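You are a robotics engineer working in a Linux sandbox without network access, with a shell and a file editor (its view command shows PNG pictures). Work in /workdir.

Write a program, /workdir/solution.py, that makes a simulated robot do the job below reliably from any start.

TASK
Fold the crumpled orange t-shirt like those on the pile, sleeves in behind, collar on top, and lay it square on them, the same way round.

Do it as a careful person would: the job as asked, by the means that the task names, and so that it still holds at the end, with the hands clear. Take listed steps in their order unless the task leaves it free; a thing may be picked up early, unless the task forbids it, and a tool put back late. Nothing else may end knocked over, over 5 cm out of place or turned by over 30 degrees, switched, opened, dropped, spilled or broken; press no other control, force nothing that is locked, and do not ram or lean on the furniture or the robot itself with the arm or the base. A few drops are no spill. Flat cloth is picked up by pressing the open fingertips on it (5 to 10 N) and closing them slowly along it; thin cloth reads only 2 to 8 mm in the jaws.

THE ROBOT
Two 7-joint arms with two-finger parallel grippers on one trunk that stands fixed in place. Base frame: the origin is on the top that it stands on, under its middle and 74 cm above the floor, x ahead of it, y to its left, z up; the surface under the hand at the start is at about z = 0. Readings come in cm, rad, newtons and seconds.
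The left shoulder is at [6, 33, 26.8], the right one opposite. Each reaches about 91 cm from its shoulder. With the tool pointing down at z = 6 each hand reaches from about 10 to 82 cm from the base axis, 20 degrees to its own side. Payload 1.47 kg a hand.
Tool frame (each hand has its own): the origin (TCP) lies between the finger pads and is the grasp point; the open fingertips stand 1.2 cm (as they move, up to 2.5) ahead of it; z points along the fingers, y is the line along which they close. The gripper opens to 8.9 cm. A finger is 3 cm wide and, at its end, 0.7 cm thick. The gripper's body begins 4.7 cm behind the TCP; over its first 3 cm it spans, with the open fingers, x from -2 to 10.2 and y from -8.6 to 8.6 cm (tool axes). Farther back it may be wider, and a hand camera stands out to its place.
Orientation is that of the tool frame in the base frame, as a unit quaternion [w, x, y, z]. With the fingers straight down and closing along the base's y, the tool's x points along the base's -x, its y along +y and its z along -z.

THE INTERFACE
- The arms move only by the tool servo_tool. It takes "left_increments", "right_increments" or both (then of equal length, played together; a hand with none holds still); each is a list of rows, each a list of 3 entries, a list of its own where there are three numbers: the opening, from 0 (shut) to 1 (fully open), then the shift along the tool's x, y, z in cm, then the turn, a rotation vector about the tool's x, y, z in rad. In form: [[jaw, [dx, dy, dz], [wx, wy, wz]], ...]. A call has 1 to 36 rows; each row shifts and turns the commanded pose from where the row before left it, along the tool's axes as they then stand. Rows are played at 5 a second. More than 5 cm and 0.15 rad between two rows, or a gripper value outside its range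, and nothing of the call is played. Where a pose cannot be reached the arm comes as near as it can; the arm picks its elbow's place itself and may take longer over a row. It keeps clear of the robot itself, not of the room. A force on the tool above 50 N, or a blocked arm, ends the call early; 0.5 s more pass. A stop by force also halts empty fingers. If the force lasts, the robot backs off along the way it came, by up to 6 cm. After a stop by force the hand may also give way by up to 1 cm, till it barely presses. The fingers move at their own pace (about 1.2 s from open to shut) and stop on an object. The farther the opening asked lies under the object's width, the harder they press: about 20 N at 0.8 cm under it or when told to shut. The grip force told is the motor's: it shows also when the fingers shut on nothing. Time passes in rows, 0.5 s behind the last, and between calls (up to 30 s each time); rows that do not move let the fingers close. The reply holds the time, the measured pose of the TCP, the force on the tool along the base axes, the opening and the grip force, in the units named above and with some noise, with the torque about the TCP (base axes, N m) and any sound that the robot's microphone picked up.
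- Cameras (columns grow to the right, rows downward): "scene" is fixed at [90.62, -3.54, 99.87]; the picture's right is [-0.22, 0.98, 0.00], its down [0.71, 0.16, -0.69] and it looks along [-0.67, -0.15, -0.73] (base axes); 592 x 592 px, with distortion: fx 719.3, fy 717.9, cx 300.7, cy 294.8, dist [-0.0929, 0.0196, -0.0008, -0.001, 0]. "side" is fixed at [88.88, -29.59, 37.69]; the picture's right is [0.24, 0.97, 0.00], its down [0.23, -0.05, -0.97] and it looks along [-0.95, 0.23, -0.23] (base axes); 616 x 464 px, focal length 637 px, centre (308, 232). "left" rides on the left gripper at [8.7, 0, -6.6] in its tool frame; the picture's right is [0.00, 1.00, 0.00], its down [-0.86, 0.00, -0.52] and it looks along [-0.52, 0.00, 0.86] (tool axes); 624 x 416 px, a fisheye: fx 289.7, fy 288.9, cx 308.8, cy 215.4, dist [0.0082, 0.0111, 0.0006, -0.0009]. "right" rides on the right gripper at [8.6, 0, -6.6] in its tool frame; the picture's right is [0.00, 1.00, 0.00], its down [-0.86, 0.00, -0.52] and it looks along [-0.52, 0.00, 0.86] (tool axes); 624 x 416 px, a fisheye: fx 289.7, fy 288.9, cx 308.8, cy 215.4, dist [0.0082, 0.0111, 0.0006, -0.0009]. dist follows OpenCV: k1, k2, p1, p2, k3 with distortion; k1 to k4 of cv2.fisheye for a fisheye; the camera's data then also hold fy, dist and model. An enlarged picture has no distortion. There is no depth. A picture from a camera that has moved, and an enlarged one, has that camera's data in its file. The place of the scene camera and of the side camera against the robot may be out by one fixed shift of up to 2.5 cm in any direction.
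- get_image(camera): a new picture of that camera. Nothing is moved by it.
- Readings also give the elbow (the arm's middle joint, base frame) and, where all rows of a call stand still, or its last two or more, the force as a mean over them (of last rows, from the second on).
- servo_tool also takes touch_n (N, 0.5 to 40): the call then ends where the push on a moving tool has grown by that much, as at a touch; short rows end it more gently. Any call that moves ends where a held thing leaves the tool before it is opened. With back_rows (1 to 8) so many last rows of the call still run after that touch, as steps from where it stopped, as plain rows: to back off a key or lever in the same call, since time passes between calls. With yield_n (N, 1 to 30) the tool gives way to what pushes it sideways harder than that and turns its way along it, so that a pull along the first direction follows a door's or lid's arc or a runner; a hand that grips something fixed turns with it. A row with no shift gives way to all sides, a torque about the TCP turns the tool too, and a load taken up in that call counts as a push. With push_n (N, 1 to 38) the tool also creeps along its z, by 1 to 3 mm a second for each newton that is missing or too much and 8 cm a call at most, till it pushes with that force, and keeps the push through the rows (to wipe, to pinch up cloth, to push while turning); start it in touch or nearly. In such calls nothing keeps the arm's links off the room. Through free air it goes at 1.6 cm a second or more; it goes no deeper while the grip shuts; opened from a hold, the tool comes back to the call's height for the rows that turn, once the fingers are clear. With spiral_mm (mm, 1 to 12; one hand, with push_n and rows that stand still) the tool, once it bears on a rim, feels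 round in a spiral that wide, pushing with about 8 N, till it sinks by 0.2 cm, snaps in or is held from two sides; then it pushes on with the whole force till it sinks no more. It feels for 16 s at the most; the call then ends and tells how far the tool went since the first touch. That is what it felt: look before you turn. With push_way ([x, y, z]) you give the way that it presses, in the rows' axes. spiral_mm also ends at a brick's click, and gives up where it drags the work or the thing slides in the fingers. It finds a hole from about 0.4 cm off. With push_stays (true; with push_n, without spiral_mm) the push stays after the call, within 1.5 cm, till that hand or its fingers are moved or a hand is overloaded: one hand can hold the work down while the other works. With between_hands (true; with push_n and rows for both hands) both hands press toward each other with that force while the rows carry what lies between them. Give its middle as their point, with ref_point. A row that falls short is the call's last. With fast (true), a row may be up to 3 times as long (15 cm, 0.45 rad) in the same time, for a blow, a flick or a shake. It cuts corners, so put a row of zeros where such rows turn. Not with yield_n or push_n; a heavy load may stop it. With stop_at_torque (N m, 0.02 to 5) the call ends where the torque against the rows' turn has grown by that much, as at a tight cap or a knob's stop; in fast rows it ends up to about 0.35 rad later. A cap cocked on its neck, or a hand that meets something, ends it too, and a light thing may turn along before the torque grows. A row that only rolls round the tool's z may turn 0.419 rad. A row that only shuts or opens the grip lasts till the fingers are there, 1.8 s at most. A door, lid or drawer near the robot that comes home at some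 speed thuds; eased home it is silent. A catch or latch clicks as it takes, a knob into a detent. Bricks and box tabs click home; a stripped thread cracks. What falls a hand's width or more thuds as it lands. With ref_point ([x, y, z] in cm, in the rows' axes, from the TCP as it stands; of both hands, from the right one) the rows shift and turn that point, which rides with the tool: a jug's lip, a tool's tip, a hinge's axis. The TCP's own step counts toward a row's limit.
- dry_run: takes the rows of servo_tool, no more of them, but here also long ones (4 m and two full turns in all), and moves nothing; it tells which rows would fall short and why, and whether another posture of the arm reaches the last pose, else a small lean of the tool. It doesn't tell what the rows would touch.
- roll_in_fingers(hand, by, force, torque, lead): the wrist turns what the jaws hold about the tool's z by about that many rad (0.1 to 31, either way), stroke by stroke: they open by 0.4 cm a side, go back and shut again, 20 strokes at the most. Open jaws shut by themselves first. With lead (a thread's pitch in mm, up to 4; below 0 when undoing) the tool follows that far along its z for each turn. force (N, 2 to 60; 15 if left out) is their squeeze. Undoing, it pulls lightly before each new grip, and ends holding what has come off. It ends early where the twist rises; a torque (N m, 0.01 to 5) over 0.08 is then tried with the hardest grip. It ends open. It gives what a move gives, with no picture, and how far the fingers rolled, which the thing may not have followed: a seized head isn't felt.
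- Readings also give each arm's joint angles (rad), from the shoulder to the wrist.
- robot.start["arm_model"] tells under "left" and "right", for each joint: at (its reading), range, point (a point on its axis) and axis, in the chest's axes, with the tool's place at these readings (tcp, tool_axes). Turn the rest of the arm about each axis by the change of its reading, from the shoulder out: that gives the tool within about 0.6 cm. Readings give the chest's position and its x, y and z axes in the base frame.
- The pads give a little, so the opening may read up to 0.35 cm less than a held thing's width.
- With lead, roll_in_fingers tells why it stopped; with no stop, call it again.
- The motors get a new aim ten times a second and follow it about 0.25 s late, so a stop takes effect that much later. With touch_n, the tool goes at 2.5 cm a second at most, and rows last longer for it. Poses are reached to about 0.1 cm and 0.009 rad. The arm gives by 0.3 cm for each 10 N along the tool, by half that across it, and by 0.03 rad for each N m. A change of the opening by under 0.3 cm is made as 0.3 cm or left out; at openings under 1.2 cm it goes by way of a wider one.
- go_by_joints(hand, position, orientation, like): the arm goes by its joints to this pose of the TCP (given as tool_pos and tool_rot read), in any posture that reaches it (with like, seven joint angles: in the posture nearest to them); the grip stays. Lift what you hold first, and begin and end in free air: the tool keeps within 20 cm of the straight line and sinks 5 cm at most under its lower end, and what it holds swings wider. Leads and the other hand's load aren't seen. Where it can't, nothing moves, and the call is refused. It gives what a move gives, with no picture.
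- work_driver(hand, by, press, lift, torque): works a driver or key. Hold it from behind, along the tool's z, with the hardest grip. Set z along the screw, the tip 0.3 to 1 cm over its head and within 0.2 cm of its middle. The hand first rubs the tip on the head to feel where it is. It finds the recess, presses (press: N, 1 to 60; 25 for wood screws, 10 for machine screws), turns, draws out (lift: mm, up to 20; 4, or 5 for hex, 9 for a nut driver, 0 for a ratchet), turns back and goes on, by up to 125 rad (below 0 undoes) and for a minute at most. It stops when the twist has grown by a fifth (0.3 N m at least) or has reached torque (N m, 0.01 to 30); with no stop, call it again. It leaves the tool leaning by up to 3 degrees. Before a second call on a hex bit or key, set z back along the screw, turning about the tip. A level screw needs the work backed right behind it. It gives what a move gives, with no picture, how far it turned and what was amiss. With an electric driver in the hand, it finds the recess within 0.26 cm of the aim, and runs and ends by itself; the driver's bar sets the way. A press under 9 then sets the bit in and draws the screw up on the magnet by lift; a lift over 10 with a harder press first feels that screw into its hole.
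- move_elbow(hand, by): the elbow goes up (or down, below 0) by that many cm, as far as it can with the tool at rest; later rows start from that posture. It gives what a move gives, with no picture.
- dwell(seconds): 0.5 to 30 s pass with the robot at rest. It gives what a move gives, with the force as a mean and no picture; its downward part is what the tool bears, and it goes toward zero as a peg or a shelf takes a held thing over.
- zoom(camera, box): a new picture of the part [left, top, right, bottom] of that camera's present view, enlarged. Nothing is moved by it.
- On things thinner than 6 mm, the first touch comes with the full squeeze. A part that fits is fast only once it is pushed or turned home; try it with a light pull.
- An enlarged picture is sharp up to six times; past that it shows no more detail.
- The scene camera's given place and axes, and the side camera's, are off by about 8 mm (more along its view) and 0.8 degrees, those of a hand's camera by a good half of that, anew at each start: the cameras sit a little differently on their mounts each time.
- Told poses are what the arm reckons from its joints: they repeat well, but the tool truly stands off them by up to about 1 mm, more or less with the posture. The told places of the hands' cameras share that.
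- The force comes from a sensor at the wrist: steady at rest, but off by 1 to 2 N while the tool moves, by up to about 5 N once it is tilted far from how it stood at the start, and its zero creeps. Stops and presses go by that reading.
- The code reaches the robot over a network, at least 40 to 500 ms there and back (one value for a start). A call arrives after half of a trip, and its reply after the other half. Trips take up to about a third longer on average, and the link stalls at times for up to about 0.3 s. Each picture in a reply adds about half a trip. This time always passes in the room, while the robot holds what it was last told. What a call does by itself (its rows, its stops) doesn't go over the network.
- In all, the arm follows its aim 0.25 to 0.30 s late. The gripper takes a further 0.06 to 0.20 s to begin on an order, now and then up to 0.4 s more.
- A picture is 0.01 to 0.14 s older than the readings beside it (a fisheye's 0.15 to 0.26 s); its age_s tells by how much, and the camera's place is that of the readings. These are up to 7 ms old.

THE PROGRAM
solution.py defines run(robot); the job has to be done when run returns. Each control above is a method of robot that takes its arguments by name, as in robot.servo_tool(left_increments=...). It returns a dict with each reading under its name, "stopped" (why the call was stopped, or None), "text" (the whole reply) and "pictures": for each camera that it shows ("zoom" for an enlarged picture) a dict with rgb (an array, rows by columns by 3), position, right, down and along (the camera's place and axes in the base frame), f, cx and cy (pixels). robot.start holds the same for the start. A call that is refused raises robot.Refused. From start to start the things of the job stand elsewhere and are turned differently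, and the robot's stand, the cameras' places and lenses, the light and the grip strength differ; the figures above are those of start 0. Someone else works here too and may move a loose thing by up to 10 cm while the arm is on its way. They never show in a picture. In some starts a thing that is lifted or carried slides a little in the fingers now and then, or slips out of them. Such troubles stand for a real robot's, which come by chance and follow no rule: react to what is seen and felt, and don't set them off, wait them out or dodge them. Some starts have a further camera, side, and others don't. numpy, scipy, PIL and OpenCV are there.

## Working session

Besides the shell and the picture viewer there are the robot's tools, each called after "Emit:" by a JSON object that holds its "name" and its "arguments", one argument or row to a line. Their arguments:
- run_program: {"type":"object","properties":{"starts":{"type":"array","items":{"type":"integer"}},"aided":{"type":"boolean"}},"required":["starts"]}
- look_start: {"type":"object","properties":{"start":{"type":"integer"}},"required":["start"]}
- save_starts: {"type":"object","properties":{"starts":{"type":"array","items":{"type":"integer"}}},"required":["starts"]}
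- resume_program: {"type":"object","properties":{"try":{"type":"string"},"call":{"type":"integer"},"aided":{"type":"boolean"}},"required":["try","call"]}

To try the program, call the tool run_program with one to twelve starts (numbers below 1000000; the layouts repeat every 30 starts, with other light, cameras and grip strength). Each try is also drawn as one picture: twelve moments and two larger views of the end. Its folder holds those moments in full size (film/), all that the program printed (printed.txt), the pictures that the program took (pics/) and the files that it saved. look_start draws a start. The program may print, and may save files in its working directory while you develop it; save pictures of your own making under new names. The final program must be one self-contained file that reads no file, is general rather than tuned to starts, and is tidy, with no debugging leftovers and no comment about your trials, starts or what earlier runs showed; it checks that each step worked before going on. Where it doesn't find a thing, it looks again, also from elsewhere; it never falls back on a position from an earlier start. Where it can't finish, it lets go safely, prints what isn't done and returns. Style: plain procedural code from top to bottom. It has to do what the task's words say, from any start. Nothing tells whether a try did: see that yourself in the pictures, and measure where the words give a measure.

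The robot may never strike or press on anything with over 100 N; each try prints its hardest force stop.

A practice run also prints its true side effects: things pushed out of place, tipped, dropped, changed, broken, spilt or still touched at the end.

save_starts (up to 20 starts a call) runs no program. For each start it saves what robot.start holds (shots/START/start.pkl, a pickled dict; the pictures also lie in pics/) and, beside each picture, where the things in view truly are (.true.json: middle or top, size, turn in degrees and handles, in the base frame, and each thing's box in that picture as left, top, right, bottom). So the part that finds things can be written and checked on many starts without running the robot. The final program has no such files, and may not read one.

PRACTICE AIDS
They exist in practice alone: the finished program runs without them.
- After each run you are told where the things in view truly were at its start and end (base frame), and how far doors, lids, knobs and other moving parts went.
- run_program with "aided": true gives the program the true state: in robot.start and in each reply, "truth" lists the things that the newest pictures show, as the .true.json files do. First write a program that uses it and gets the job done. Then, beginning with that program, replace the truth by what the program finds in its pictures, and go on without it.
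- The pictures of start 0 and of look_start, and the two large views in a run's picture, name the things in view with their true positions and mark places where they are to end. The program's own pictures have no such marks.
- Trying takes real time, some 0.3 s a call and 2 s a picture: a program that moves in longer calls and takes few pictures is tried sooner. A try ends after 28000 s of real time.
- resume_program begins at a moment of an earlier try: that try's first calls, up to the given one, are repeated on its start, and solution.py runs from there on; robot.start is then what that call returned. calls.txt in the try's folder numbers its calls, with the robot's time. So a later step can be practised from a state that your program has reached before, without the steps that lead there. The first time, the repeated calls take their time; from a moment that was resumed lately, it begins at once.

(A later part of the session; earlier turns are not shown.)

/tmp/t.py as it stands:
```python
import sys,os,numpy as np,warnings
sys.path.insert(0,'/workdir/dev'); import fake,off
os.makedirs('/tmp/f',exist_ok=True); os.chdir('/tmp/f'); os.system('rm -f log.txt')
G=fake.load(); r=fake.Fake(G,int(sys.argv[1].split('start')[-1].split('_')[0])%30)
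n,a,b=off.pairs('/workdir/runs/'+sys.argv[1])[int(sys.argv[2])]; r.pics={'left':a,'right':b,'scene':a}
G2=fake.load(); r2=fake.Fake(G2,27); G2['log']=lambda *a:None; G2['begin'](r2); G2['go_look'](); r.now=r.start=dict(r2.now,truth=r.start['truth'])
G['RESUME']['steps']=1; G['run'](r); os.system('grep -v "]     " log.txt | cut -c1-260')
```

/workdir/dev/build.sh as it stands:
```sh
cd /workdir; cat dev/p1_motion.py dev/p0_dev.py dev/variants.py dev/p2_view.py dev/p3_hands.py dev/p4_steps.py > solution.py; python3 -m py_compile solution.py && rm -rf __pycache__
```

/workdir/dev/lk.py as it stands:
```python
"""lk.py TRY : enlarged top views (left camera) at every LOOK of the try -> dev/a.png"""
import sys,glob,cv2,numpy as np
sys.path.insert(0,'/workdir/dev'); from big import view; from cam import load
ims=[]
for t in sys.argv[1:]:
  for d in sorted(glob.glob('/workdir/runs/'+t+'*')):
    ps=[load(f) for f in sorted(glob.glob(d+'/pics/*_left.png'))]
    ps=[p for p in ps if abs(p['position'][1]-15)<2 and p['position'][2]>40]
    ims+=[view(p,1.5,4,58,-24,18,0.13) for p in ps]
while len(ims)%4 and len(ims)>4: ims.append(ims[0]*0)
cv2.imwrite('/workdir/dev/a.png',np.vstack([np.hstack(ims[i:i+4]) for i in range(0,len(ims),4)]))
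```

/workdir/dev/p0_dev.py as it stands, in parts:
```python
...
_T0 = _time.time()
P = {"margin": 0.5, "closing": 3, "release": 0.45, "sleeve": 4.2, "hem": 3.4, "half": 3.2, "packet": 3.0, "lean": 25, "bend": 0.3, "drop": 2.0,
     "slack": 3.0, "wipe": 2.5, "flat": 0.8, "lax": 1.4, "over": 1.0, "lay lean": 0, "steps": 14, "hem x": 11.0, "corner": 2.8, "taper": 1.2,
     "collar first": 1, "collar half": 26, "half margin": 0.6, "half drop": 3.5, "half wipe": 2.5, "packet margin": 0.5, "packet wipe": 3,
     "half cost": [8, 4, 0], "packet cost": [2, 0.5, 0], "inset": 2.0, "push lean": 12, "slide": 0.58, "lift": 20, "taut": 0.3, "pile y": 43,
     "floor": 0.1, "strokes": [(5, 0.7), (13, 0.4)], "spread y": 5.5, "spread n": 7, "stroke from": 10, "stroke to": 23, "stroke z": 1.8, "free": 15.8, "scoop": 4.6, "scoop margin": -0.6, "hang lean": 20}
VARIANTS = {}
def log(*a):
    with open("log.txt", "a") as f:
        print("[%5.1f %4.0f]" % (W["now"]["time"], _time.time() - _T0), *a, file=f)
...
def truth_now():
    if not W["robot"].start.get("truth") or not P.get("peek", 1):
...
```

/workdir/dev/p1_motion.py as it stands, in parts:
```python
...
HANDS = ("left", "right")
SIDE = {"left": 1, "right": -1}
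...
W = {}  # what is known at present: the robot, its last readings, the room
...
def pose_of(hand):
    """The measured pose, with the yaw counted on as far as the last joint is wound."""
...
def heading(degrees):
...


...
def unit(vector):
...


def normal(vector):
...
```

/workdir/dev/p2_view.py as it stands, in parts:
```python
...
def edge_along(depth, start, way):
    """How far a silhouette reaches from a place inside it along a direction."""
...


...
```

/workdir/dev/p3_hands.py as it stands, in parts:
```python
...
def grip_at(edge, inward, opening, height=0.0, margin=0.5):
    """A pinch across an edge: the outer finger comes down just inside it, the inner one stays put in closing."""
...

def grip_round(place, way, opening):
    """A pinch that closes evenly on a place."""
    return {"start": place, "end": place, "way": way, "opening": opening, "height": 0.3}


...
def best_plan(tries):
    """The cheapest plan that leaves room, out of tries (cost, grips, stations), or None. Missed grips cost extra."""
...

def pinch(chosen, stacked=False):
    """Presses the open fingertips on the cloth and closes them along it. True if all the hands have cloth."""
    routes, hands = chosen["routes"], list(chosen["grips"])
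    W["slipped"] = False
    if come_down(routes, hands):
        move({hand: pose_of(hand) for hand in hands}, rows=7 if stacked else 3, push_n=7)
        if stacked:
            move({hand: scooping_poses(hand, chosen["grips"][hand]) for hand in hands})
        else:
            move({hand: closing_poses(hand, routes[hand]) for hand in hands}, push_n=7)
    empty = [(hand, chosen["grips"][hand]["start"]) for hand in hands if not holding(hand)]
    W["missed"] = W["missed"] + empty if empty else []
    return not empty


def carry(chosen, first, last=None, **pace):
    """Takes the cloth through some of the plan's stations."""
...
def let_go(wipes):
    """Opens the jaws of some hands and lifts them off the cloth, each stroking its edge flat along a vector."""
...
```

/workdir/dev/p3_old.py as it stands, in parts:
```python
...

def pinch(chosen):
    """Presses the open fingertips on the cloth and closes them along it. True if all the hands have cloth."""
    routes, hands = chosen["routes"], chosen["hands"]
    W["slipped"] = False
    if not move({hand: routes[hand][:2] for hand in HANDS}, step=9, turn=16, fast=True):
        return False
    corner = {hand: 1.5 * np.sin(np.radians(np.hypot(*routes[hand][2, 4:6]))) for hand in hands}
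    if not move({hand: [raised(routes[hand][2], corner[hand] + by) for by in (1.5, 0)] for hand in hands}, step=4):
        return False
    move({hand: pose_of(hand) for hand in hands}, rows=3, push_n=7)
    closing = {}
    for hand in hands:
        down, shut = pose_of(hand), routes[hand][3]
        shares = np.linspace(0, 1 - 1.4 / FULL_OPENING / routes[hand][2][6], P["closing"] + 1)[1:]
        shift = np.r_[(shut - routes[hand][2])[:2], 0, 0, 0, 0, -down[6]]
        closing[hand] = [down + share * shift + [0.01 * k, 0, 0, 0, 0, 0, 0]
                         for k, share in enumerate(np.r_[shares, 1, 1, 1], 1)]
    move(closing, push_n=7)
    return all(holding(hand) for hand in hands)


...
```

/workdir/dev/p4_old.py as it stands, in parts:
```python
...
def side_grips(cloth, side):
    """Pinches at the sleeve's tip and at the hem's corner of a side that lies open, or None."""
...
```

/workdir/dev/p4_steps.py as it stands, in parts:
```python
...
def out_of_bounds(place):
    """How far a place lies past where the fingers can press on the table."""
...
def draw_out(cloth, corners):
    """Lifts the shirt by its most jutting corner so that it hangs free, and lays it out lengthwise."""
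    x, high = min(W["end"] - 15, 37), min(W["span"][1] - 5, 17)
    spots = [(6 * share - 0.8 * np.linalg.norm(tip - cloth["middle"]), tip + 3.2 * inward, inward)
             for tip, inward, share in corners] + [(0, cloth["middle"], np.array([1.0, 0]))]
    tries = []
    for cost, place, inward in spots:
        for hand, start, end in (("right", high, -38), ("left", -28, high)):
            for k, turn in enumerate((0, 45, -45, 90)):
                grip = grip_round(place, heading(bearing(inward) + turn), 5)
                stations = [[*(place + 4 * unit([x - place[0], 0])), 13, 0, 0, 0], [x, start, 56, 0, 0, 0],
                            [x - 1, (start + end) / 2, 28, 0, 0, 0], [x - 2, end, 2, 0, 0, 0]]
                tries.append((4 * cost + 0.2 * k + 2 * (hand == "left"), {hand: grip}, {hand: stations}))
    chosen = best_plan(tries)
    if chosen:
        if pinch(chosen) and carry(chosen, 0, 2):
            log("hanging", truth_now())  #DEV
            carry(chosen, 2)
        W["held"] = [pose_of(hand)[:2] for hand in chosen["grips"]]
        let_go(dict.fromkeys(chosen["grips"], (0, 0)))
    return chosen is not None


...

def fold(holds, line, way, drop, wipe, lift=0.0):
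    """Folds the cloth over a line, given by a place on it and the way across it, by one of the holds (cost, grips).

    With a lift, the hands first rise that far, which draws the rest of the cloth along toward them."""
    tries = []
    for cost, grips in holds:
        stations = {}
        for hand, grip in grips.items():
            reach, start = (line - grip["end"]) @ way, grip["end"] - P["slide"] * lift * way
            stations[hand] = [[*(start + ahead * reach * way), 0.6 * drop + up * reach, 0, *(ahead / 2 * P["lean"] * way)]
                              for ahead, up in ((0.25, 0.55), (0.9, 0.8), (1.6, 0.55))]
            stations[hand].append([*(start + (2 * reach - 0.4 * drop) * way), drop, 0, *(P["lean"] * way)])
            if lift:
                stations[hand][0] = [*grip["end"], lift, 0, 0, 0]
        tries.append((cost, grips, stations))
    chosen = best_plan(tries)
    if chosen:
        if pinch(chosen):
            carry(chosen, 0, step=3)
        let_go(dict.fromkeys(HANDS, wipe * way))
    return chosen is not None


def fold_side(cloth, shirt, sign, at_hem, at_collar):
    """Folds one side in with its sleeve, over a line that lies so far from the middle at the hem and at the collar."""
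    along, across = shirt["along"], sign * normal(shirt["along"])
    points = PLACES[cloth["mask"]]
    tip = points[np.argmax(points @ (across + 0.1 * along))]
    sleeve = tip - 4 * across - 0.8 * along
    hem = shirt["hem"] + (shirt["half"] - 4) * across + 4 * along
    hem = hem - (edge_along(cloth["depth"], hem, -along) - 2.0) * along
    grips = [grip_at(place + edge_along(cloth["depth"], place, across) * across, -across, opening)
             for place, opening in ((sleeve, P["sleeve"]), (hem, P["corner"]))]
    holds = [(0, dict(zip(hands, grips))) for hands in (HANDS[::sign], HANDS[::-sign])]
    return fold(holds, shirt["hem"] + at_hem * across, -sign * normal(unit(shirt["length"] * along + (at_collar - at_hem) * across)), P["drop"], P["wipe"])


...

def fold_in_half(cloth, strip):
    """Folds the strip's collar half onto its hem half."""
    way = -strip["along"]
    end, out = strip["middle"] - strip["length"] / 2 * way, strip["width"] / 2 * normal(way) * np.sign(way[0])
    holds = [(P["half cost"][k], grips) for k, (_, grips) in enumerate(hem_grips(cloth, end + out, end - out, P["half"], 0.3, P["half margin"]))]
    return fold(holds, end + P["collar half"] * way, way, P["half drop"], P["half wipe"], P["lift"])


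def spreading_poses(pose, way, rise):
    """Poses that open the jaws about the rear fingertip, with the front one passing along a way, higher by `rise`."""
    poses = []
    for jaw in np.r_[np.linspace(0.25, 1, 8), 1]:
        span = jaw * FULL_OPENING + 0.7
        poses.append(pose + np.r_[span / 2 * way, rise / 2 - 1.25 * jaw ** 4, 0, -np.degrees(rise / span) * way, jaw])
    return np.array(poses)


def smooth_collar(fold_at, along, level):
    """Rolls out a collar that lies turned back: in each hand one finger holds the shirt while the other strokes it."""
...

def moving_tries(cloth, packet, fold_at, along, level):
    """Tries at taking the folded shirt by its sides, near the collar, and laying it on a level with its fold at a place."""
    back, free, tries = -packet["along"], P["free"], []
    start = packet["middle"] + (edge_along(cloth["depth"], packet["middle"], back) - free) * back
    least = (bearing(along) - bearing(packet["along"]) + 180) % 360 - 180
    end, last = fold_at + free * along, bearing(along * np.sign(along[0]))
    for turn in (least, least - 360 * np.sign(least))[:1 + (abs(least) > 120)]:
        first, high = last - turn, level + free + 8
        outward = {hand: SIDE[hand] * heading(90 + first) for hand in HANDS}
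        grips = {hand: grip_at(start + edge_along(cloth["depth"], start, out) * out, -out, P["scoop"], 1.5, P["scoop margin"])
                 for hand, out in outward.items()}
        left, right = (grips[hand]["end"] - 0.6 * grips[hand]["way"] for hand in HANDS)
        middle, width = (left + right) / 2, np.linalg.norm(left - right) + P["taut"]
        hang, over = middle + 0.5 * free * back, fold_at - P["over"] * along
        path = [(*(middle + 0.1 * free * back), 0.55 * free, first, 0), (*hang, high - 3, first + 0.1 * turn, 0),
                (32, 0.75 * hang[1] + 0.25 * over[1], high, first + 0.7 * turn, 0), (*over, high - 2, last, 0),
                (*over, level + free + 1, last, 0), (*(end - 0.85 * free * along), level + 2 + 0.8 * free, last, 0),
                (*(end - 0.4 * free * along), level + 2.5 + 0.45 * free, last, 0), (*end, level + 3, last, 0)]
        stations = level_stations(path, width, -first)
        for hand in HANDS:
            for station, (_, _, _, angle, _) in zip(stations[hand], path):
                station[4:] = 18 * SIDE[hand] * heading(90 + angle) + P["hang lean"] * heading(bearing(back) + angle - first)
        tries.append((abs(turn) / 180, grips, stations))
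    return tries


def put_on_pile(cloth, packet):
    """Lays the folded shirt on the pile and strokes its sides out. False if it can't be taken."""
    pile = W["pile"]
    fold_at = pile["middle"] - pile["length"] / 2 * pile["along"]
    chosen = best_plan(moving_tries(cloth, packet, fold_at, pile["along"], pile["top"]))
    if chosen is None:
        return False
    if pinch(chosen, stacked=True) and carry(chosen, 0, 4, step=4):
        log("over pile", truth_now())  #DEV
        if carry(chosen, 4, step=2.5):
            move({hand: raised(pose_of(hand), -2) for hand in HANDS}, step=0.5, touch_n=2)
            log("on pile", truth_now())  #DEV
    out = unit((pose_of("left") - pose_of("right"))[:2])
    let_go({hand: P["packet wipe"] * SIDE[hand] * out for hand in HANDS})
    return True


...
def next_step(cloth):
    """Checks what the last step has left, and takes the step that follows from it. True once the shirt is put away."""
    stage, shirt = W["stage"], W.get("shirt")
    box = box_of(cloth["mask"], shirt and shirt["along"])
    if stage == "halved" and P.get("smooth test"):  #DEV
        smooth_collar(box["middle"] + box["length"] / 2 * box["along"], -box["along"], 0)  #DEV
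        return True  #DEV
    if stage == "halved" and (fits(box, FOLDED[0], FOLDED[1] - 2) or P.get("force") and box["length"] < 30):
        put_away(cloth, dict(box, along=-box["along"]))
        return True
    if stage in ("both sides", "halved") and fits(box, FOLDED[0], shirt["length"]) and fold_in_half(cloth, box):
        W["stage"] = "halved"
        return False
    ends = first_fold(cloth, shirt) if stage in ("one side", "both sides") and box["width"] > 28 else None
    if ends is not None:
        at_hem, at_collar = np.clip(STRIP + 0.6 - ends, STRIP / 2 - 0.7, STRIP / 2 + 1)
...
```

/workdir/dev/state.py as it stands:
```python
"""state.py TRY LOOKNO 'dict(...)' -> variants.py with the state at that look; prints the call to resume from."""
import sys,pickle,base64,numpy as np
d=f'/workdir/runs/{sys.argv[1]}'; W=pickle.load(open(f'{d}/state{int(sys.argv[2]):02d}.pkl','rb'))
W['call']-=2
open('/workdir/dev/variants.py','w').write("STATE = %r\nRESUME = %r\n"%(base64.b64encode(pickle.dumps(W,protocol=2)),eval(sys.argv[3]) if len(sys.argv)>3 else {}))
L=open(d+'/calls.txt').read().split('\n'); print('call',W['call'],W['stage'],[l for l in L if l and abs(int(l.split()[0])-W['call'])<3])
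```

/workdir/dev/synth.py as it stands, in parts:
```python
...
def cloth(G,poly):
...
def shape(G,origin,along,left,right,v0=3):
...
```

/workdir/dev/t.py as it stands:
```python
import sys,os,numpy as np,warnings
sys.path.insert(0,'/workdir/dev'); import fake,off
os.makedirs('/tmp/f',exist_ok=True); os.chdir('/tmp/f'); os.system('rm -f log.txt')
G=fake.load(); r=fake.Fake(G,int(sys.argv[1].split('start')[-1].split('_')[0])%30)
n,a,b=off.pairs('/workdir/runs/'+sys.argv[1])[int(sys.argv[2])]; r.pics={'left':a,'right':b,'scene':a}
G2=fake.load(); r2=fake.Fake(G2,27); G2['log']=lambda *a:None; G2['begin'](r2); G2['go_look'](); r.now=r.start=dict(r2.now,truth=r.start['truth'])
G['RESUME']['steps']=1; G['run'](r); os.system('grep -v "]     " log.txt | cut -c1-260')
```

View /workdir/dev/a.png

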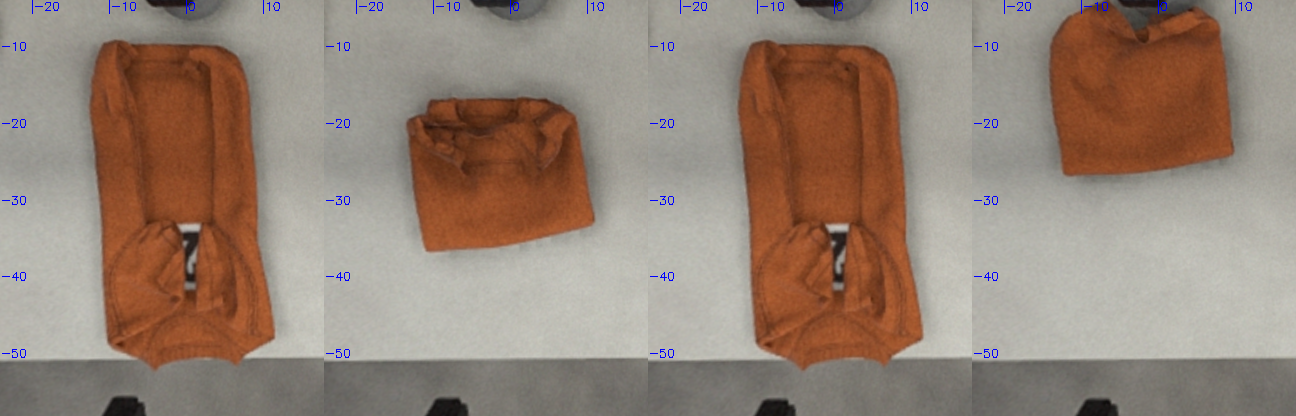

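```bash
cd /workdir; cp dev/p4_steps.py dev/p4_spread.py; python3 - <<'E'
s=open('dev/p4_steps.py').read()
a=s.index('def spreading_poses'); b=s.index('def moving_tries')
s=s[:a]+s[b:]
s=s.replace('''    if stage == "halved" and P.get("smooth test"):  #DEV
        smooth_collar(box["middle"] + box["length"] / 2 * box["along"], -box["along"], 0)  #DEV
        return True  #DEV
''','')
a=s.index('def fold(holds'); b=s.index('def fold_side')
s=s[:a]+'''def fold(holds, line, way):
    """Folds the cloth over a line, given by a place on it and the way across it, by one of the holds (cost, grips)."""
    tries, drop = [], P["drop"]
    for cost, grips in holds:
        stations = {}
        for hand, grip in grips.items():
            reach = (line - grip["end"]) @ way
            stations[hand] = [[*(grip["end"] + ahead * reach * way), 0.6 * drop + up * reach, 0, *(ahead / 2 * P["lean"] * way)]
                              for ahead, up in ((0.25, 0.55), (0.9, 0.8), (1.6, 0.55))]
            stations[hand].append([*(grip["end"] + (2 * reach - 0.4 * drop) * way), drop, 0, *(P["lean"] * way)])
        tries.append((cost, grips, stations))
    chosen = best_plan(tries)
    if chosen:
        if pinch(chosen):
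            carry(chosen, 0, step=3)
        let_go(dict.fromkeys(HANDS, P["wipe"] * way))
    return chosen is not None


'''+s[b:]
s=s.replace(''' * across)), P["drop"], P["wipe"])''',''' * across)))''')
a=s.index('def fold_in_half'); b=s.index('def moving_tries')
s=s[:a]+'''def side_grips(cloth, middle, across, opening):
    """Grips that gather all layers at both edges of folded cloth, level with a place; `across` leads to the left hand's."""
    return {hand: scoop_at(middle + edge_along(cloth["depth"], middle, SIDE[hand] * across) * SIDE[hand] * across,
                           -SIDE[hand] * across, opening) for hand in HANDS}


def release_sides(wipe):
    out = unit((pose_of("left") - pose_of("right"))[:2])
    let_go({hand: wipe * SIDE[hand] * out for hand in HANDS})


def fold_in_half(cloth, strip):
    """Folds the strip's collar half onto its hem half. The hands roll by half a turn, so that the collar lands flat."""
    along, tries = strip["along"], []
    across = normal(along) * np.sign(along[0])
    for back in P["half back"]:
        middle = strip["middle"] + (strip["length"] / 2 - back) * along
        grips, reach = side_grips(cloth, middle, across, P["half"]), P["collar half"] - back
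        path = [(0, 0.45 * P["lift"], 0.2), (0, P["lift"], 0.5), (P["slide"] - 0.9 * reach, 2 + 0.85 * reach, 0.6),
                (P["slide"] - 1.6 * reach, 2.5 + 0.55 * reach, 0.85), (P["slide"] - 2 * reach, P["half drop"], 1)]
        stations = {}
        for hand, grip in grips.items():
            out, roll = -grip["way"], 180 * np.sign(normal(along) @ grip["way"])
            stations[hand] = [[*(grip["end"] + ahead * along + P["half taut"] * out), z, share * roll, *(P["half lean"] * out)]
                              for ahead, z, share in path]
        tries.append((back + 5 * max(out_of_bounds(grip["start"]) for grip in grips.values()), grips, stations))
    chosen = best_plan(tries)
    if chosen:
        if pinch(chosen):
            carry(chosen, 0, 2, step=3, turn=8)
            log("lifted", truth_now())  #DEV
            carry(chosen, 2, step=3, turn=8)
            log("laid", truth_now())  #DEV
        release_sides(P["half wipe"])
    return chosen is not None


'''+s[b:]
s=s.replace('''        outward = {hand: SIDE[hand] * heading(90 + first) for hand in HANDS}
        grips = {hand: grip_at(start + edge_along(cloth["depth"], start, out) * out, -out, P["scoop"], 1.5, P["scoop margin"])
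                 for hand, out in outward.items()}
        left, right = (grips[hand]["end"] - 0.6 * grips[hand]["way"] for hand in HANDS)
''','''        grips = side_grips(cloth, start, heading(90 + first), P["scoop"])
        left, right = (grips[hand]["end"] for hand in HANDS)
''')
s=s.replace('pinch(chosen, stacked=True)','pinch(chosen)')
s=s.replace('''    out = unit((pose_of("left") - pose_of("right"))[:2])
    let_go({hand: P["packet wipe"] * SIDE[hand] * out for hand in HANDS})
''','''    release_sides(P["packet wipe"])
''')
open('dev/p4_steps.py','w').write(s)
s=open('dev/p3_hands.py').read()
s=s.replace('''def grip_round(''','''def scoop_at(edge, inward, opening):
    """A grip on the edge of a stack of layers: the inner finger comes down on it, the outer one on the table."""
    grip = grip_at(edge, inward, opening, 1.5, P["scoop margin"])
    return dict(grip, end=grip["end"] - 0.6 * inward, scoop=True)


def grip_round(''')
s=s.replace('def pinch(chosen, stacked=False):','def pinch(chosen):')
s=s.replace('''    W["slipped"] = False
    if come_down''','''    W["slipped"], stacked = False, "scoop" in chosen["grips"][hands[0]]
    if come_down''')
open('dev/p3_hands.py','w').write(s)
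s=open('dev/p0_dev.py').read()
s=s.replace('"strokes": [(5, 0.7), (13, 0.4)], "spread y": 5.5, "spread n": 7,','"half back": [6, 7], "half taut": 0.2, "half lean": 25,')
s=s.replace('"slide": 0.58','"slide": 7.5').replace('"collar half": 26','"collar half": 23.5').replace('"half": 3.2','"half": 4.0')
s=s.replace('"stroke from": 10, "stroke to": 23, "stroke z": 1.8, ','')
open('dev/p0_dev.py','w').write(s)
E
python3 dev/state.py 014_start27 1 "{'any face':1,'steps':1,'force':1,'pile look':0,'end look':1}"; sh dev/build.sh; python3 dev/t.py 014_start27 0 2>&1| tail -8 | cut -c1-250; grep "]     " /tmp/f/log.txt | tail -12 | cut -c1-200;  python3 dev/synth.py f 2>&1 | cut -c1-220
```

```text
call 88 both sides ['86 191.2 s servo_tool', '87 195.2 s go_by_joints', '88 196.9 s servo_tool', '89 197.3 s get_image', '90 198.1 s get_image']
[  6.3    0]   back 5.0 it0 bend 0.0 
[  7.6    0] LOOK 1 both_sides area 415 print 0 call 91 {'middle': [25.61, -1.48], 'along': [-0.1, 0.99], 'width': 20.31, 'length': 23.33, 'fill': 0.88} {'own_corners': [[35.8, -6.4, 0.6], [33.9, -11.4, 0.2], [29.3, -6.3, 0.1], [33.0, -23.9, 0.7]], '
[  7.6    0]   back 5.0 it0 bend 0.0 
[  8.9    0] LOOK 2 both_sides area 415 print 0 call 94 {'middle': [25.61, -1.48], 'along': [-0.1, 0.99], 'width': 20.31, 'length': 23.33, 'fill': 0.88} {'own_corners': [[35.8, -6.4, 0.6], [33.9, -11.4, 0.2], [29.3, -6.3, 0.1], [33.0, -23.9, 0.7]], '
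[  7.6    0]     l [36.0, 15.0, 43.5, 0.0, 16.0, 0.0] g8.88 F[0.0, 0.0, 0.0] r [36.0, -15.0, 43.5, 360.0, 16.0, 0.0] g8.88 F[0.0, 0.0, 0.0]
[  8.9    0]     l [36.0, 15.0, 43.5, -0.0, 16.0, -0.0] g8.88 F[0.0, 0.0, 0.0] r [36.0, -15.0, 43.5, 360.0, 16.0, 0.0] g8.88 F[0.0, 0.0, 0.0]
A32 (np.float64(-45.0), np.float64(20.5))
        hems [(np.float64(0.5), [9.0, -18.0], [12.0, 15.0]), (np.float64(3.5), [40.0, -28.0], [9.0, -18.0])] corners [([12.0, 15.0], np.float64(0.28)), ([9.0, -18.0], np.float64(0.29)), ([44.0, 20.0], np.float64(0.29)), 
        flat? area 1477 length 41.9 sleeves [24.4 24.3] left [16.6 16.5 16.7 16.6 16.5 16.7 16.6 16.6 16.7 18.1 16.6] right [16.6 16.7 16.5 16.6 16.7 16.5 16.6 16.7 16.5 18.3 16.9]
        plan ['left', 'right'] room 2.9 cost 0.3 it1 bend 0.3  tilts [0, 0]
        plan release 2.5 it1 bend 0.7 
   fold0 False one side cpu 0.5 sim 16.1 miss 0.0
        first fold [10.  10.9] [10.1, 10.1, 10.2, 10.1, 10.3, 10.2, 10.4, 10.3, 10.5, 10.4, 10.6, 10.5, 10.6, 10.7, 10.6, 10.8, 10.7] [16.7, 16.7, 16.5, 16.6, 16.7, 16.5, 16.6, 16.6, 16.5]
        plan ['right', 'left'] room 2.8 cost 0.4 it1 bend 0.3  tilts [0, 1]
        plan release 2.5 it0 bend 0.0 
   fold1 False both sides cpu 0.4 sim 15.5 miss 0.0
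        plan ['left', 'right'] room 2.4 cost 7.4 it7 bend 1.3  tilts [7, 7]
        plan release 2.4 it2 bend 1.7 
   fold2 False halved cpu 1.0 sim 21.0 miss 0.0
        plan ['left', 'right'] room 2.6 cost 1.4 it7 bend 6.3  tilts [13, 19]
        plan release 4.7 it0 bend 0.0 
   fold3 True halved cpu 1.3 sim 26.9 miss 0.0
A42 (np.float64(-45.0), np.float64(30.5))
        hems [(np.float64(0.5), [11.0, 16.0], [11.0, -16.0]), (np.float64(3.3), [42.0, -24.0], [11.0, -16.0])] corners [([42.0, 24.0], np.float64(0.29)), ([11.0, -16.0], np.float64(0.29)), ([11.0, 16.0], np.float64(0.29)
        flat? area 1480 length 42.1 sleeves [24.4 24.1] left [16.6 16.7 16.7 16.7 16.7 16.7 16.7 16.7 16.7 17.9 16.7] right [16.7 16.7 16.7 16.7 16.7 16.7 16.7 16.6 16.6 17.8 16.6]
        plan ['left', 'right'] room 2.9 cost 0.2 it1 bend 0.3  tilts [0, 0]
        plan release 2.6 it0 bend 0.0 
   fold0 False one side cpu 0.5 sim 15.9 miss 0.0
        first fold [10.1 10.8] [10.2, 10.2, 10.2, 10.2, 10.4, 10.4, 10.4, 10.4, 10.4, 10.5, 10.5, 10.5, 10.5, 10.5, 10.7, 10.7, 10.7, 10.7] [16.7, 16.7, 16.7, 16.7, 16.7, 16.7, 16.7, 16.7, 16.7]
        plan ['right', 'left'] room 2.9 cost 0.2 it1 bend 0.3  tilts [0, 0]
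        plan release 2.6 it0 bend 0.0 
   fold1 False both sides cpu 0.5 sim 17.1 miss 0.0
        plan ['left', 'right'] room 2.3 cost 7.4 it1 bend 0.1  tilts [0, 0]
        plan release 2.4 it1 bend 0.8 
   fold2 False halved cpu 0.5 sim 19.8 miss 0.0
        plan ['left', 'right'] room 2.3 cost 2.1 it4 bend 6.3  tilts [12, 19]
        plan release 4.5 it0 bend 0.0 
   fold3 True halved cpu 1.2 sim 27.7 miss 0.0
B53 (np.float64(-45.0), np.float64(22.45))
        hems [(np.float64(0.5), [11.0, 15.0], [10.0, -17.0]), (np.float64(3.4), [41.0, -27.0], [10.0, -17.0])] corners [([10.0, -17.0], np.float64(0.28)), ([41.0, -27.0], np.float64(0.29)), ([11.0, 15.0], np.float64(0.3)
        flat? area 1472 length 42.1 sleeves [24.4 24.2] left [16.5 16.6 16.7 16.5 16.7 16.5 16.6 16.5 16.6 17.8 16.5] right [16.7 16.6 16.5 16.6 16.5 16.6 16.5 16.6 16.6 17.9 16.5]
        plan ['left', 'right'] room 2.5 cost 1.1 it2 bend 0.7  tilts [0, 0]
        plan release 0.4 it1 bend 1.9 Rself 2.2@4 = 0.4@0
   fold0 False one side cpu 0.7 sim 16.5 miss 0.0
        first fold [10.1 10.7] [10.2, 10.1, 10.2, 10.3, 10.1, 10.3, 10.4, 10.2, 10.3, 10.4, 10.6, 10.4, 10.5, 10.6, 10.5, 10.6, 10.7, 10.6] [16.7, 16.6, 16.5, 16.6, 16.5, 16.6, 16.5, 16.6, 16.6]
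        plan ['right', 'left'] room 2.9 cost 0.2 it1 bend 0.3  tilts [0, 0]
        plan release 2.5 it0 bend 0.0 
   fold1 False both sides cpu 0.5 sim 16.9 miss 0.0
        plan ['left', 'right'] room -0.3 cost 13.0 it1 bend 1.6 Lwalls -0.3@2 Rself 1.4@8 Rwalls -0.2@3 tilts [17, 12]
        plan ['left', 'right'] room 1.7 cost 10.5 it3 bend 8.5 Rself 1.7@8 Rwalls 1.8@3 tilts [28, 17]
        plan release -0.4 it2 bend 4.1 Rself -0.4@0
        back -11.5 it2 bend 3.2 Ljoints -11.5@2 Lself 1.5@2 Lwalls -2.6@2
   fold2 False halved cpu 3.0 sim 21.8 miss 0.0
        plan slide 2.2 it6 bend 3.6  [-12. -59.   0.   0. -12.   0.   1.]
        plan slide 4.6 it0 bend 0.0  [ 29. -72.   0.  90.  -0. -12.   1.]
        plan ['left', 'right'] room -4.4 cost 17.2 it4 bend 12.9 Lmast -0.3@11 Rjoints 1.4@0 Rwalls 1.1@0 = -4.4@3 tilts [5, 2]
        plan ['left', 'right'] room -15.2 cost 38.7 it2 bend 10.9 Ljoints -0.3@0 Rjoints -15.2@11 Rself -0.5@7 Rtable -10.0@11 = -6.7@5 tilts [6, 4]
        plan slide 2.5 it2 bend 2.1  [ 29. -28.   0. 270.   0.  15.   1.]
        plan slide 2.3 it4 bend 8.2  [ 45. -59.   0.   0.   1.  -0.   1.]
   fold3 True halved cpu 5.2 sim 68.5 miss 1.2
B58 (np.float64(-40.5), np.float64(26.2))
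        hems [(np.float64(0.5), [11.0, -16.0], [11.0, 16.0]), (np.float64(3.5), [43.0, -24.0], [11.0, -16.0])] corners [([43.0, 24.0], np.float64(0.29)), ([11.0, 16.0], np.float64(0.29)), ([11.0, -16.0], np.float64(0.29)
        flat? area 1480 length 42.0 sleeves [24.2 24.2] left [16.7 16.7 16.7 16.7 16.7 16.7 16.7 16.7 16.7 17.9 16.7] right [16.7 16.7 16.7 16.7 16.7 16.7 16.7 16.7 16.7 17.9 16.7]
        plan ['left', 'right'] room 2.9 cost 0.1 it1 bend 0.1  tilts [0, 0]
        plan release 2.8 it1 bend 0.1 
   fold0 False one side cpu 0.5 sim 15.9 miss 0.0
        first fold [10.1 10.7] [10.2, 10.2, 10.2, 10.2, 10.4, 10.4, 10.4, 10.4, 10.4, 10.4, 10.4, 10.4, 10.4, 10.4, 10.7, 10.7, 10.7, 10.7] [16.7, 16.7, 16.7, 16.7, 16.7, 16.7, 16.7, 16.7, 16.7]
        plan ['right', 'left'] room 2.9 cost 0.2 it1 bend 0.1  tilts [0, 0]
        plan release 2.6 it0 bend 0.0 
   fold1 False both sides cpu 0.5 sim 16.9 miss 0.0
        plan ['left', 'right'] room 2.3 cost 7.9 it2 bend 3.8  tilts [12, 12]
        plan release 2.6 it1 bend 0.7 
   fold2 False halved cpu 0.6 sim 21.0 miss 0.0
        plan slide 2.6 it6 bend 14.2  [ -7. -54.   0.   0.  -7.   0.   1.]
        plan slide 5.0 it0 bend 0.0  [ 31. -67.   0.  90.  -0. -12.   1.]
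        plan ['left', 'right'] room -5.2 cost 20.0 it5 bend 24.9 Lmast -0.3@1 Rjoints -1.7@0 = -5.2@1 tilts [5, 7]
        plan ['left', 'right'] room -10.7 cost 28.8 it1 bend 2.0 Rjoints -10.7@11 Rself -1.1@7 Rtable -6.9@11 = -6.4@3 tilts [8, 0]
        plan slide 3.8 it0 bend 0.0  [ 31. -28.   0. 270.   0.  12.   1.]
        plan slide 2.8 it1 bend 1.1  [ 47. -54.   0.   0.   9.  -0.   1.]
   fold3 True halved cpu 5.2 sim 66.5 miss 0.0
B63 (np.float64(-45.0), np.float64(21.2))
        hems [(np.float64(0.5), [15.0, 15.0], [13.0, -17.0]), (np.float64(3.3), [44.0, -28.0], [13.0, -17.0])] corners [([13.0, -17.0], np.float64(0.28)), ([15.0, 15.0], np.float64(0.28)), ([47.0, 21.0], np.float64(0.29)
        flat? area 1474 length 42.1 sleeves [24.3 24.4] left [16.4 16.5 16.4 16.6 16.5 16.6 16.5 16.6 16.5 17.8 16.5] right [16.5 16.4 16.5 16.6 16.5 16.6 16.4 16.5 16.4 18.  16.6]
        plan ['left', 'right'] room 2.5 cost 1.0 it0 bend 0.0  tilts [0, 0]
        plan release 2.3 it2 bend 2.3 
   fold0 False one side cpu 0.5 sim 15.9 miss 0.0
        first fold [ 9.9 10.9] [9.9, 10.0, 10.2, 10.0, 10.2, 10.1, 10.2, 10.4, 10.3, 10.4, 10.3, 10.5, 10.6, 10.5, 10.7, 10.6, 10.7, 10.9] [16.6, 16.4, 16.5, 16.6, 16.5, 16.6, 16.4, 16.5, 16.4]
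        plan ['right', 'left'] room 3.9 cost 0.0 it0 bend 0.0  tilts [0, 0]
        plan release 3.8 it0 bend 0.0 
   fold1 False both sides cpu 0.4 sim 16.9 miss 0.0
        plan ['left', 'right'] room 2.3 cost 7.5 it0 bend 0.0  tilts [0, 0]
        plan release 2.4 it1 bend 0.9 
   fold2 False halved cpu 0.5 sim 20.8 miss 0.0
        plan slide 2.9 it2 bend 1.9  [ -2. -59.   0.   0. -12.   0.   1.]
        plan slide 5.0 it0 bend 0.0  [ 31. -72.   0.  90.  -0. -12.   1.]
        plan ['left', 'right'] room -0.7 cost 12.2 it7 bend 37.9 Lmast 1.3@11 = -0.7@6 tilts [10, 13]
        plan ['left', 'right'] room -6.1 cost 21.6 it3 bend 21.7 Rjoints -5.2@11 Rself -0.4@7 Rtable -0.5@11 = -6.1@3 tilts [8, 3]
        plan slide 4.1 it0 bend 0.0  [ 31. -28.   0. 270.   0.  12.   1.]
        plan slide 4.2 it0 bend 0.0  [ 47. -59.   0. 180.  12.  -0.   1.]
   fold3 True halved cpu 5.8 sim 61.5 miss 0.0
B63b (np.float64(-40.5), np.float64(27.400000000000002))
        hems [(np.float64(0.5), [14.0, -16.0], [14.0, 16.0]), (np.float64(3.5), [45.0, -24.0], [14.0, -16.0])] corners [([45.0, 24.0], np.float64(0.29)), ([14.0, 16.0], np.float64(0.29)), ([14.0, -16.0], np.float64(0.29)
        flat? area 1480 length 42.0 sleeves [24.2 24.2] left [16.7 16.7 16.7 16.7 16.7 16.7 16.7 16.7 16.7 17.9 16.7] right [16.7 16.7 16.7 16.7 16.7 16.7 16.7 16.7 16.7 17.9 16.7]
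        plan ['left', 'right'] room 3.5 cost 0.0 it0 bend 0.0  tilts [0, 0]
        plan release 3.0 it2 bend 0.5 
   fold0 False one side cpu 0.5 sim 16.1 miss 0.1
        first fold [10.1 10.7] [10.2, 10.2, 10.2, 10.2, 10.4, 10.4, 10.4, 10.4, 10.4, 10.4, 10.4, 10.4, 10.4, 10.4, 10.7, 10.7, 10.7, 10.7] [16.7, 16.7, 16.7, 16.7, 16.7, 16.7, 16.7, 16.7, 16.7]
        plan ['right', 'left'] room 3.9 cost 0.1 it0 bend 0.0  tilts [0, 0]
        plan release 3.7 it2 bend 0.0 
   fold1 False both sides cpu 0.4 sim 16.9 miss 0.2
        plan ['left', 'right'] room 2.3 cost 7.5 it1 bend 0.1  tilts [0, 0]
        plan release 2.4 it1 bend 0.5 
   fold2 False halved cpu 0.5 sim 21.0 miss 0.0
        plan slide 2.6 it7 bend 10.1  [ -2. -54.   0.   0.  -8.   0.   1.]
        plan slide 5.0 it0 bend 0.0  [ 31. -67.   0.  90.  -0. -12.   1.]
        plan ['left', 'right'] room -5.4 cost 19.8 it5 bend 17.6 Lmast -1.1@1 Rjoints -4.3@0 = -5.4@3 tilts [1, 4]
        plan ['left', 'right'] room -9.5 cost 27.0 it2 bend 10.5 Ljoints -2.1@0 Rreach 0.5@6 Rjoints -9.5@11 Rself -0.2@7 Rtable -6.0@11 = -7.2@3 tilts [2, 4]
        plan slide 3.8 it0 bend 0.0  [ 31. -28.   0. 270.   0.  12.   1.]
        plan slide 4.2 it0 bend 0.0  [ 47. -54.   0. 180.  12.  -0.   1.]
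   fold3 True halved cpu 4.8 sim 60.1 miss 0.0
```

```bash
cd /workdir; python3 dev/state.py 009_start27 3 "{'any face':1,'steps':2,'force':1,'pile look':0,'end look':0}"; sh dev/build.sh
```

```text
call 87 both sides ['85 187.6 s servo_tool', '86 191.2 s servo_tool', '87 195.2 s go_by_joints', '88 195.6 s get_image', '89 196.3 s get_image']
```

Emit:
{"name": "resume_program", "arguments": {
  "try": "009_start27",
  "call": 87,
  "aided": true
}}

```text
start 27: the program ran to its end; ended at 276 s after 36 calls; force stops 0; side effects: none; picture: runs/023_start27/film.png
truly, at the start (base frame, cm): orange t-shirt middle [30.7, -9.5, 2.6], its own corners (two of the hem, then the upper outer ends) [[35.8, -6.4, 0.6], [33.9, -11.4, 0.2], [29.3, -6.3, 0.1], [33.0, -23.9, 0.7]], the middle of its top edge [27.3, -13.9, 0.2], 20% lying open
truly, at the end (base frame, cm): orange t-shirt middle [35.9, 30.8, 4.1], its own corners (two of the hem, then the upper outer ends) [[31.5, 30.1, 4.5], [46.7, 21.2, 1.0], [31.9, 23.2, 4.2], [30.8, 40.3, 4.2]], the middle of its top edge [20.1, 33.1, 4.3], 41% lying open; folded orange t-shirt middle [30.7, 32.1, 3.1], turned 91.0 degrees; folded orange t-shirt middle [31.0, 31.7, 1.0], turned 89.0 degrees
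```

```bash
cd /workdir; cut -c1-420 runs/023_start27/log.txt; python3 dev/end.py 023 >/dev/null; cp dev/a.png dev/b.png; python3 dev/lk.py 023
```

```text
[195.2    5]   back 5.0 it0 bend 0.0 
[196.9    7]     l [36.0, 15.0, 43.5, -0.3, 16.0, -0.0] g8.87 F[-0.2, -0.5, 0.0] r [36.1, -15.0, 43.5, 359.9, 16.1, 0.1] g8.84 F[0.2, 0.4, 0.1]
[196.9   13] LOOK 1 both_sides area 861 print 14 call 90 {'middle': [29.74, -1.29], 'along': [1.0, 0.07], 'width': 22.13, 'length': 43.67, 'fill': 0.89} {'own_corners': [[12.4, 1.2, 2.4], [10.7, -7.5, 2.0], [40.7, -3.5, 1.5], [43.3, 3.3, 2.5]], 'neck': [50.8, 0.3, 0.2], 'top_z': 5.2, 'lies_open': 0.49, 'centre': [29.8, -1.6, 0.9]}
[196.9   13]   plan ['left', 'right'] room 2.7 cost 6.8 it1 bend 0.1  tilts [0, 0]
[203.5   20]     l [44.9, 9.3, 11.3, 184.2, 0.1, 0.0] g4.00 F[0.0, 0.0, 0.0] r [46.1, -9.7, 11.3, 184.0, -0.3, -0.2] g3.97 F[-0.2, 0.1, 0.3]
[205.0   26]     l [44.9, 9.2, 2.2, 183.7, 0.0, -0.1] g4.00 F[0.1, 0.1, 0.1] r [46.2, -9.8, 2.3, 183.9, 0.1, 0.0] g4.00 F[-0.1, 0.2, 0.5]
[207.4   39]     l [45.0, 9.2, 0.4, 183.6, -0.1, 0.1] g4.00 F[-0.6, 0.5, 3.4] r [46.2, -9.8, 0.4, 183.9, 0.1, -0.1] g4.00 F[-0.4, 0.0, 1.6]
[210.0   60]     l [45.1, 7.8, 0.4, 183.6, -0.7, 9.0] g0.64 F[-0.3, 0.7, 4.0] r [46.1, -8.4, 0.4, 183.8, 0.8, -9.8] g0.43 F[-0.1, -0.1, 3.0]
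[213.4   92]     l [44.8, 8.1, 19.7, 93.8, -1.6, 24.8] g0.61 F[-0.3, -0.3, -0.5] r [46.0, -8.6, 19.8, 274.0, 1.8, -24.9] g0.43 F[0.3, 1.2, -0.1]
[213.4   97] lifted {'own_corners': [[26.8, 3.0, 2.3], [25.1, -5.8, 1.8], [40.1, -6.4, 12.1], [39.6, 4.6, 10.4]], 'neck': [51.3, 0.5, 21.0], 'top_z': 23.4, 'lies_open': 0.32, 'centre': [38.6, -0.8, 8.6]}
[217.9  135]     l [17.5, 6.1, 3.5, 4.0, 5.9, 14.9] g0.52 F[0.1, 0.1, -0.1] r [18.7, -10.4, 3.6, 363.7, 12.1, -7.8] g0.43 F[0.6, 0.0, 0.5]
[217.9  140] laid {'own_corners': [[24.3, 2.4, 2.3], [22.9, -5.8, 1.6], [26.6, -10.3, 1.6], [26.5, 6.4, 1.9]], 'neck': [13.8, -2.0, 0.2], 'top_z': 6.2, 'lies_open': 0.3, 'centre': [26.6, -1.5, 1.9]}
[217.9  140]   plan release 1.5 it1 bend 2.4 Lwalls 1.9@6 Rself 1.5@1
[221.3  164]     l [18.3, 7.7, 11.5, 3.9, 11.5, 5.1] g4.00 F[0.1, -0.3, -0.1] r [16.4, -14.9, 11.5, 364.1, 21.8, -2.5] g4.03 F[-0.3, 0.3, 0.0]
[221.3  164]   back 2.4 it0 bend 0.0 
[224.3  169]     l [35.8, 14.9, 43.6, 0.1, 15.6, -0.1] g8.84 F[-0.1, -0.6, 0.0] r [36.1, -14.9, 43.5, 360.0, 16.1, 0.3] g8.87 F[-0.2, 0.4, 0.4]
[230.1  183] LOOK 2 halved area 560 print 0 call 104 {'middle': [25.61, -1.59], 'along': [-0.1, 1.0], 'width': 25.08, 'length': 25.82, 'fill': 0.87} {'own_corners': [[24.4, 2.5, 2.3], [23.0, -5.8, 1.6], [26.7, -10.3, 1.6], [26.6, 6.5, 1.9]], 'neck': [13.8, -2.2, 0.2], 'top_z': 5.2, 'lies_open': 0.31, 'centre': [26.7, -1.4, 1.7]}
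[230.1  183]   back 5.0 it0 bend 0.0 
[233.2  185]     l [36.0, 15.1, 43.5, 0.1, 16.2, 0.4] g8.84 F[-0.1, -0.6, -0.1] r [36.0, -15.0, 43.5, 359.7, 16.0, -0.2] g8.87 F[0.3, 0.3, 0.1]
[233.2  186]   plan ['left', 'right'] room 2.8 cost 0.6 it1 bend 1.2  tilts [0, 0]
[237.4  192]     l [21.2, 9.2, 11.1, 185.6, 11.1, -4.2] g4.61 F[-0.1, -0.6, -0.1] r [23.1, -12.5, 11.3, 366.1, 0.5, 0.6] g4.61 F[0.1, 0.0, 0.2]
[239.0  197]     l [21.2, 8.9, 2.4, 185.6, -0.7, 0.4] g4.61 F[0.0, 0.0, 0.2] r [23.3, -12.2, 2.3, 365.4, 0.2, -0.1] g4.61 F[-0.1, 0.0, 1.0]
[241.4  221]     l [21.3, 8.8, 1.1, 185.6, -1.1, 0.4] g4.61 F[-0.9, -0.2, 3.2] r [23.3, -12.2, 1.3, 365.4, 0.1, -0.2] g4.61 F[0.3, 0.0, 3.0]
[244.2  253]     l [21.4, 7.1, 0.8, 185.3, -3.6, 25.0] g0.67 F[-0.5, 1.1, 1.3] r [23.1, -10.5, 1.0, 365.6, 2.6, -24.9] g0.52 F[-0.2, 0.2, 1.7]
[249.7  306]     l [43.3, 41.6, 25.7, 182.2, 19.5, 18.8] g0.64 F[-0.8, -0.8, -0.3] r [44.0, 23.2, 25.7, 361.8, 15.5, -27.1] g0.49 F[-0.1, 0.4, -0.1]
[249.7  311] over pile {'own_corners': [[32.3, 29.8, 5.1], [46.8, 22.1, 1.1], [45.8, 23.8, 22.4], [43.1, 40.4, 20.1]], 'neck': [36.6, 33.3, 20.6], 'top_z': 29.2, 'lies_open': 0.22, 'centre': [45.3, 30.8, 16.3]}
[254.6  351]     l [26.6, 41.1, 7.0, 182.2, 19.5, 18.8] g0.64 F[-0.5, -0.3, 0.0] r [27.1, 22.7, 7.0, 362.1, 20.6, -17.4] g0.49 F[0.4, 0.4, 0.2]
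[256.6  371]     l [26.7, 41.2, 5.3, 182.2, 19.4, 18.9] g0.64 F[-0.8, -0.4, 2.0] r [27.2, 22.8, 5.4, 362.1, 20.6, -17.4] g0.49 F[0.1, 0.2, 1.3]
[256.6  371]     !! stopped in row 4 (left hand): the force on the tool changed by as much as was asked; the commanded pose now lies on the row's line, as far along as th
[256.6  377] on pile {'own_corners': [[31.5, 30.1, 4.5], [46.7, 21.2, 0.9], [31.9, 23.2, 4.2], [30.8, 40.2, 4.2]], 'neck': [20.2, 33.1, 4.3], 'top_z': 8.9, 'lies_open': 0.39, 'centre': [35.8, 30.8, 4.2]}
[256.6  377]   plan release 5.0 it0 bend 0.0 
[259.7  400]     l [26.5, 44.1, 13.3, 182.2, 19.2, 18.8] g4.03 F[-0.1, -0.5, 0.0] r [27.2, 19.8, 13.4, 362.1, 20.6, -17.4] g4.00 F[0.1, 0.4, 0.3]
[259.7  400]   back 5.0 it0 bend 0.0 
[263.9  405]     l [35.9, 14.9, 43.5, -0.3, 16.1, -0.3] g8.87 F[-0.3, -0.4, -0.1] r [36.0, -14.9, 43.5, 359.7, 16.2, -0.0] g8.84 F[0.1, 0.2, 0.4]
[267.0  408]   pile look 5.0 it0 bend 0.0  [33. 40. 37. 30. 14.  8.  1.]
[269.6  411]     l [33.1, 40.1, 36.9, 29.7, 14.1, 8.0] g8.87 F[-0.3, -0.5, -0.1] r [36.0, -15.1, 43.5, 359.8, 16.1, -0.0] g8.84 F[0.2, 0.4, 0.5]
[273.3  418]     l [39.1, 29.7, 37.0, 30.2, 13.7, 8.1] g8.87 F[-0.6, -0.2, 0.0] r [36.0, -15.1, 43.5, 359.8, 16.1, -0.1] g8.84 F[0.4, 0.3, 0.2]
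[274.7  422] pile None
```

```bash
cd /workdir; python3 - <<'E'
import cv2,numpy as np,glob
a=cv2.imread('dev/a.png'); b=cv2.imread('dev/b.png')
sc=[cv2.imread(f)[200:500,200:560] for f in sorted(glob.glob('runs/023_start27/pics/*scene.png'))[:2]]
h=max(a.shape[0],b.shape[0]); p=lambda x,h:np.pad(x,((0,h-x.shape[0]),(0,0),(0,0)))
top=np.hstack([p(a,h),p(b,h)]); s=np.hstack(sc); s=np.pad(s,((0,0),(0,top.shape[1]-s.shape[1]),(0,0)))
cv2.imwrite('dev/a.png',np.vstack([top,s]))
E
```

```text
(no output)
```

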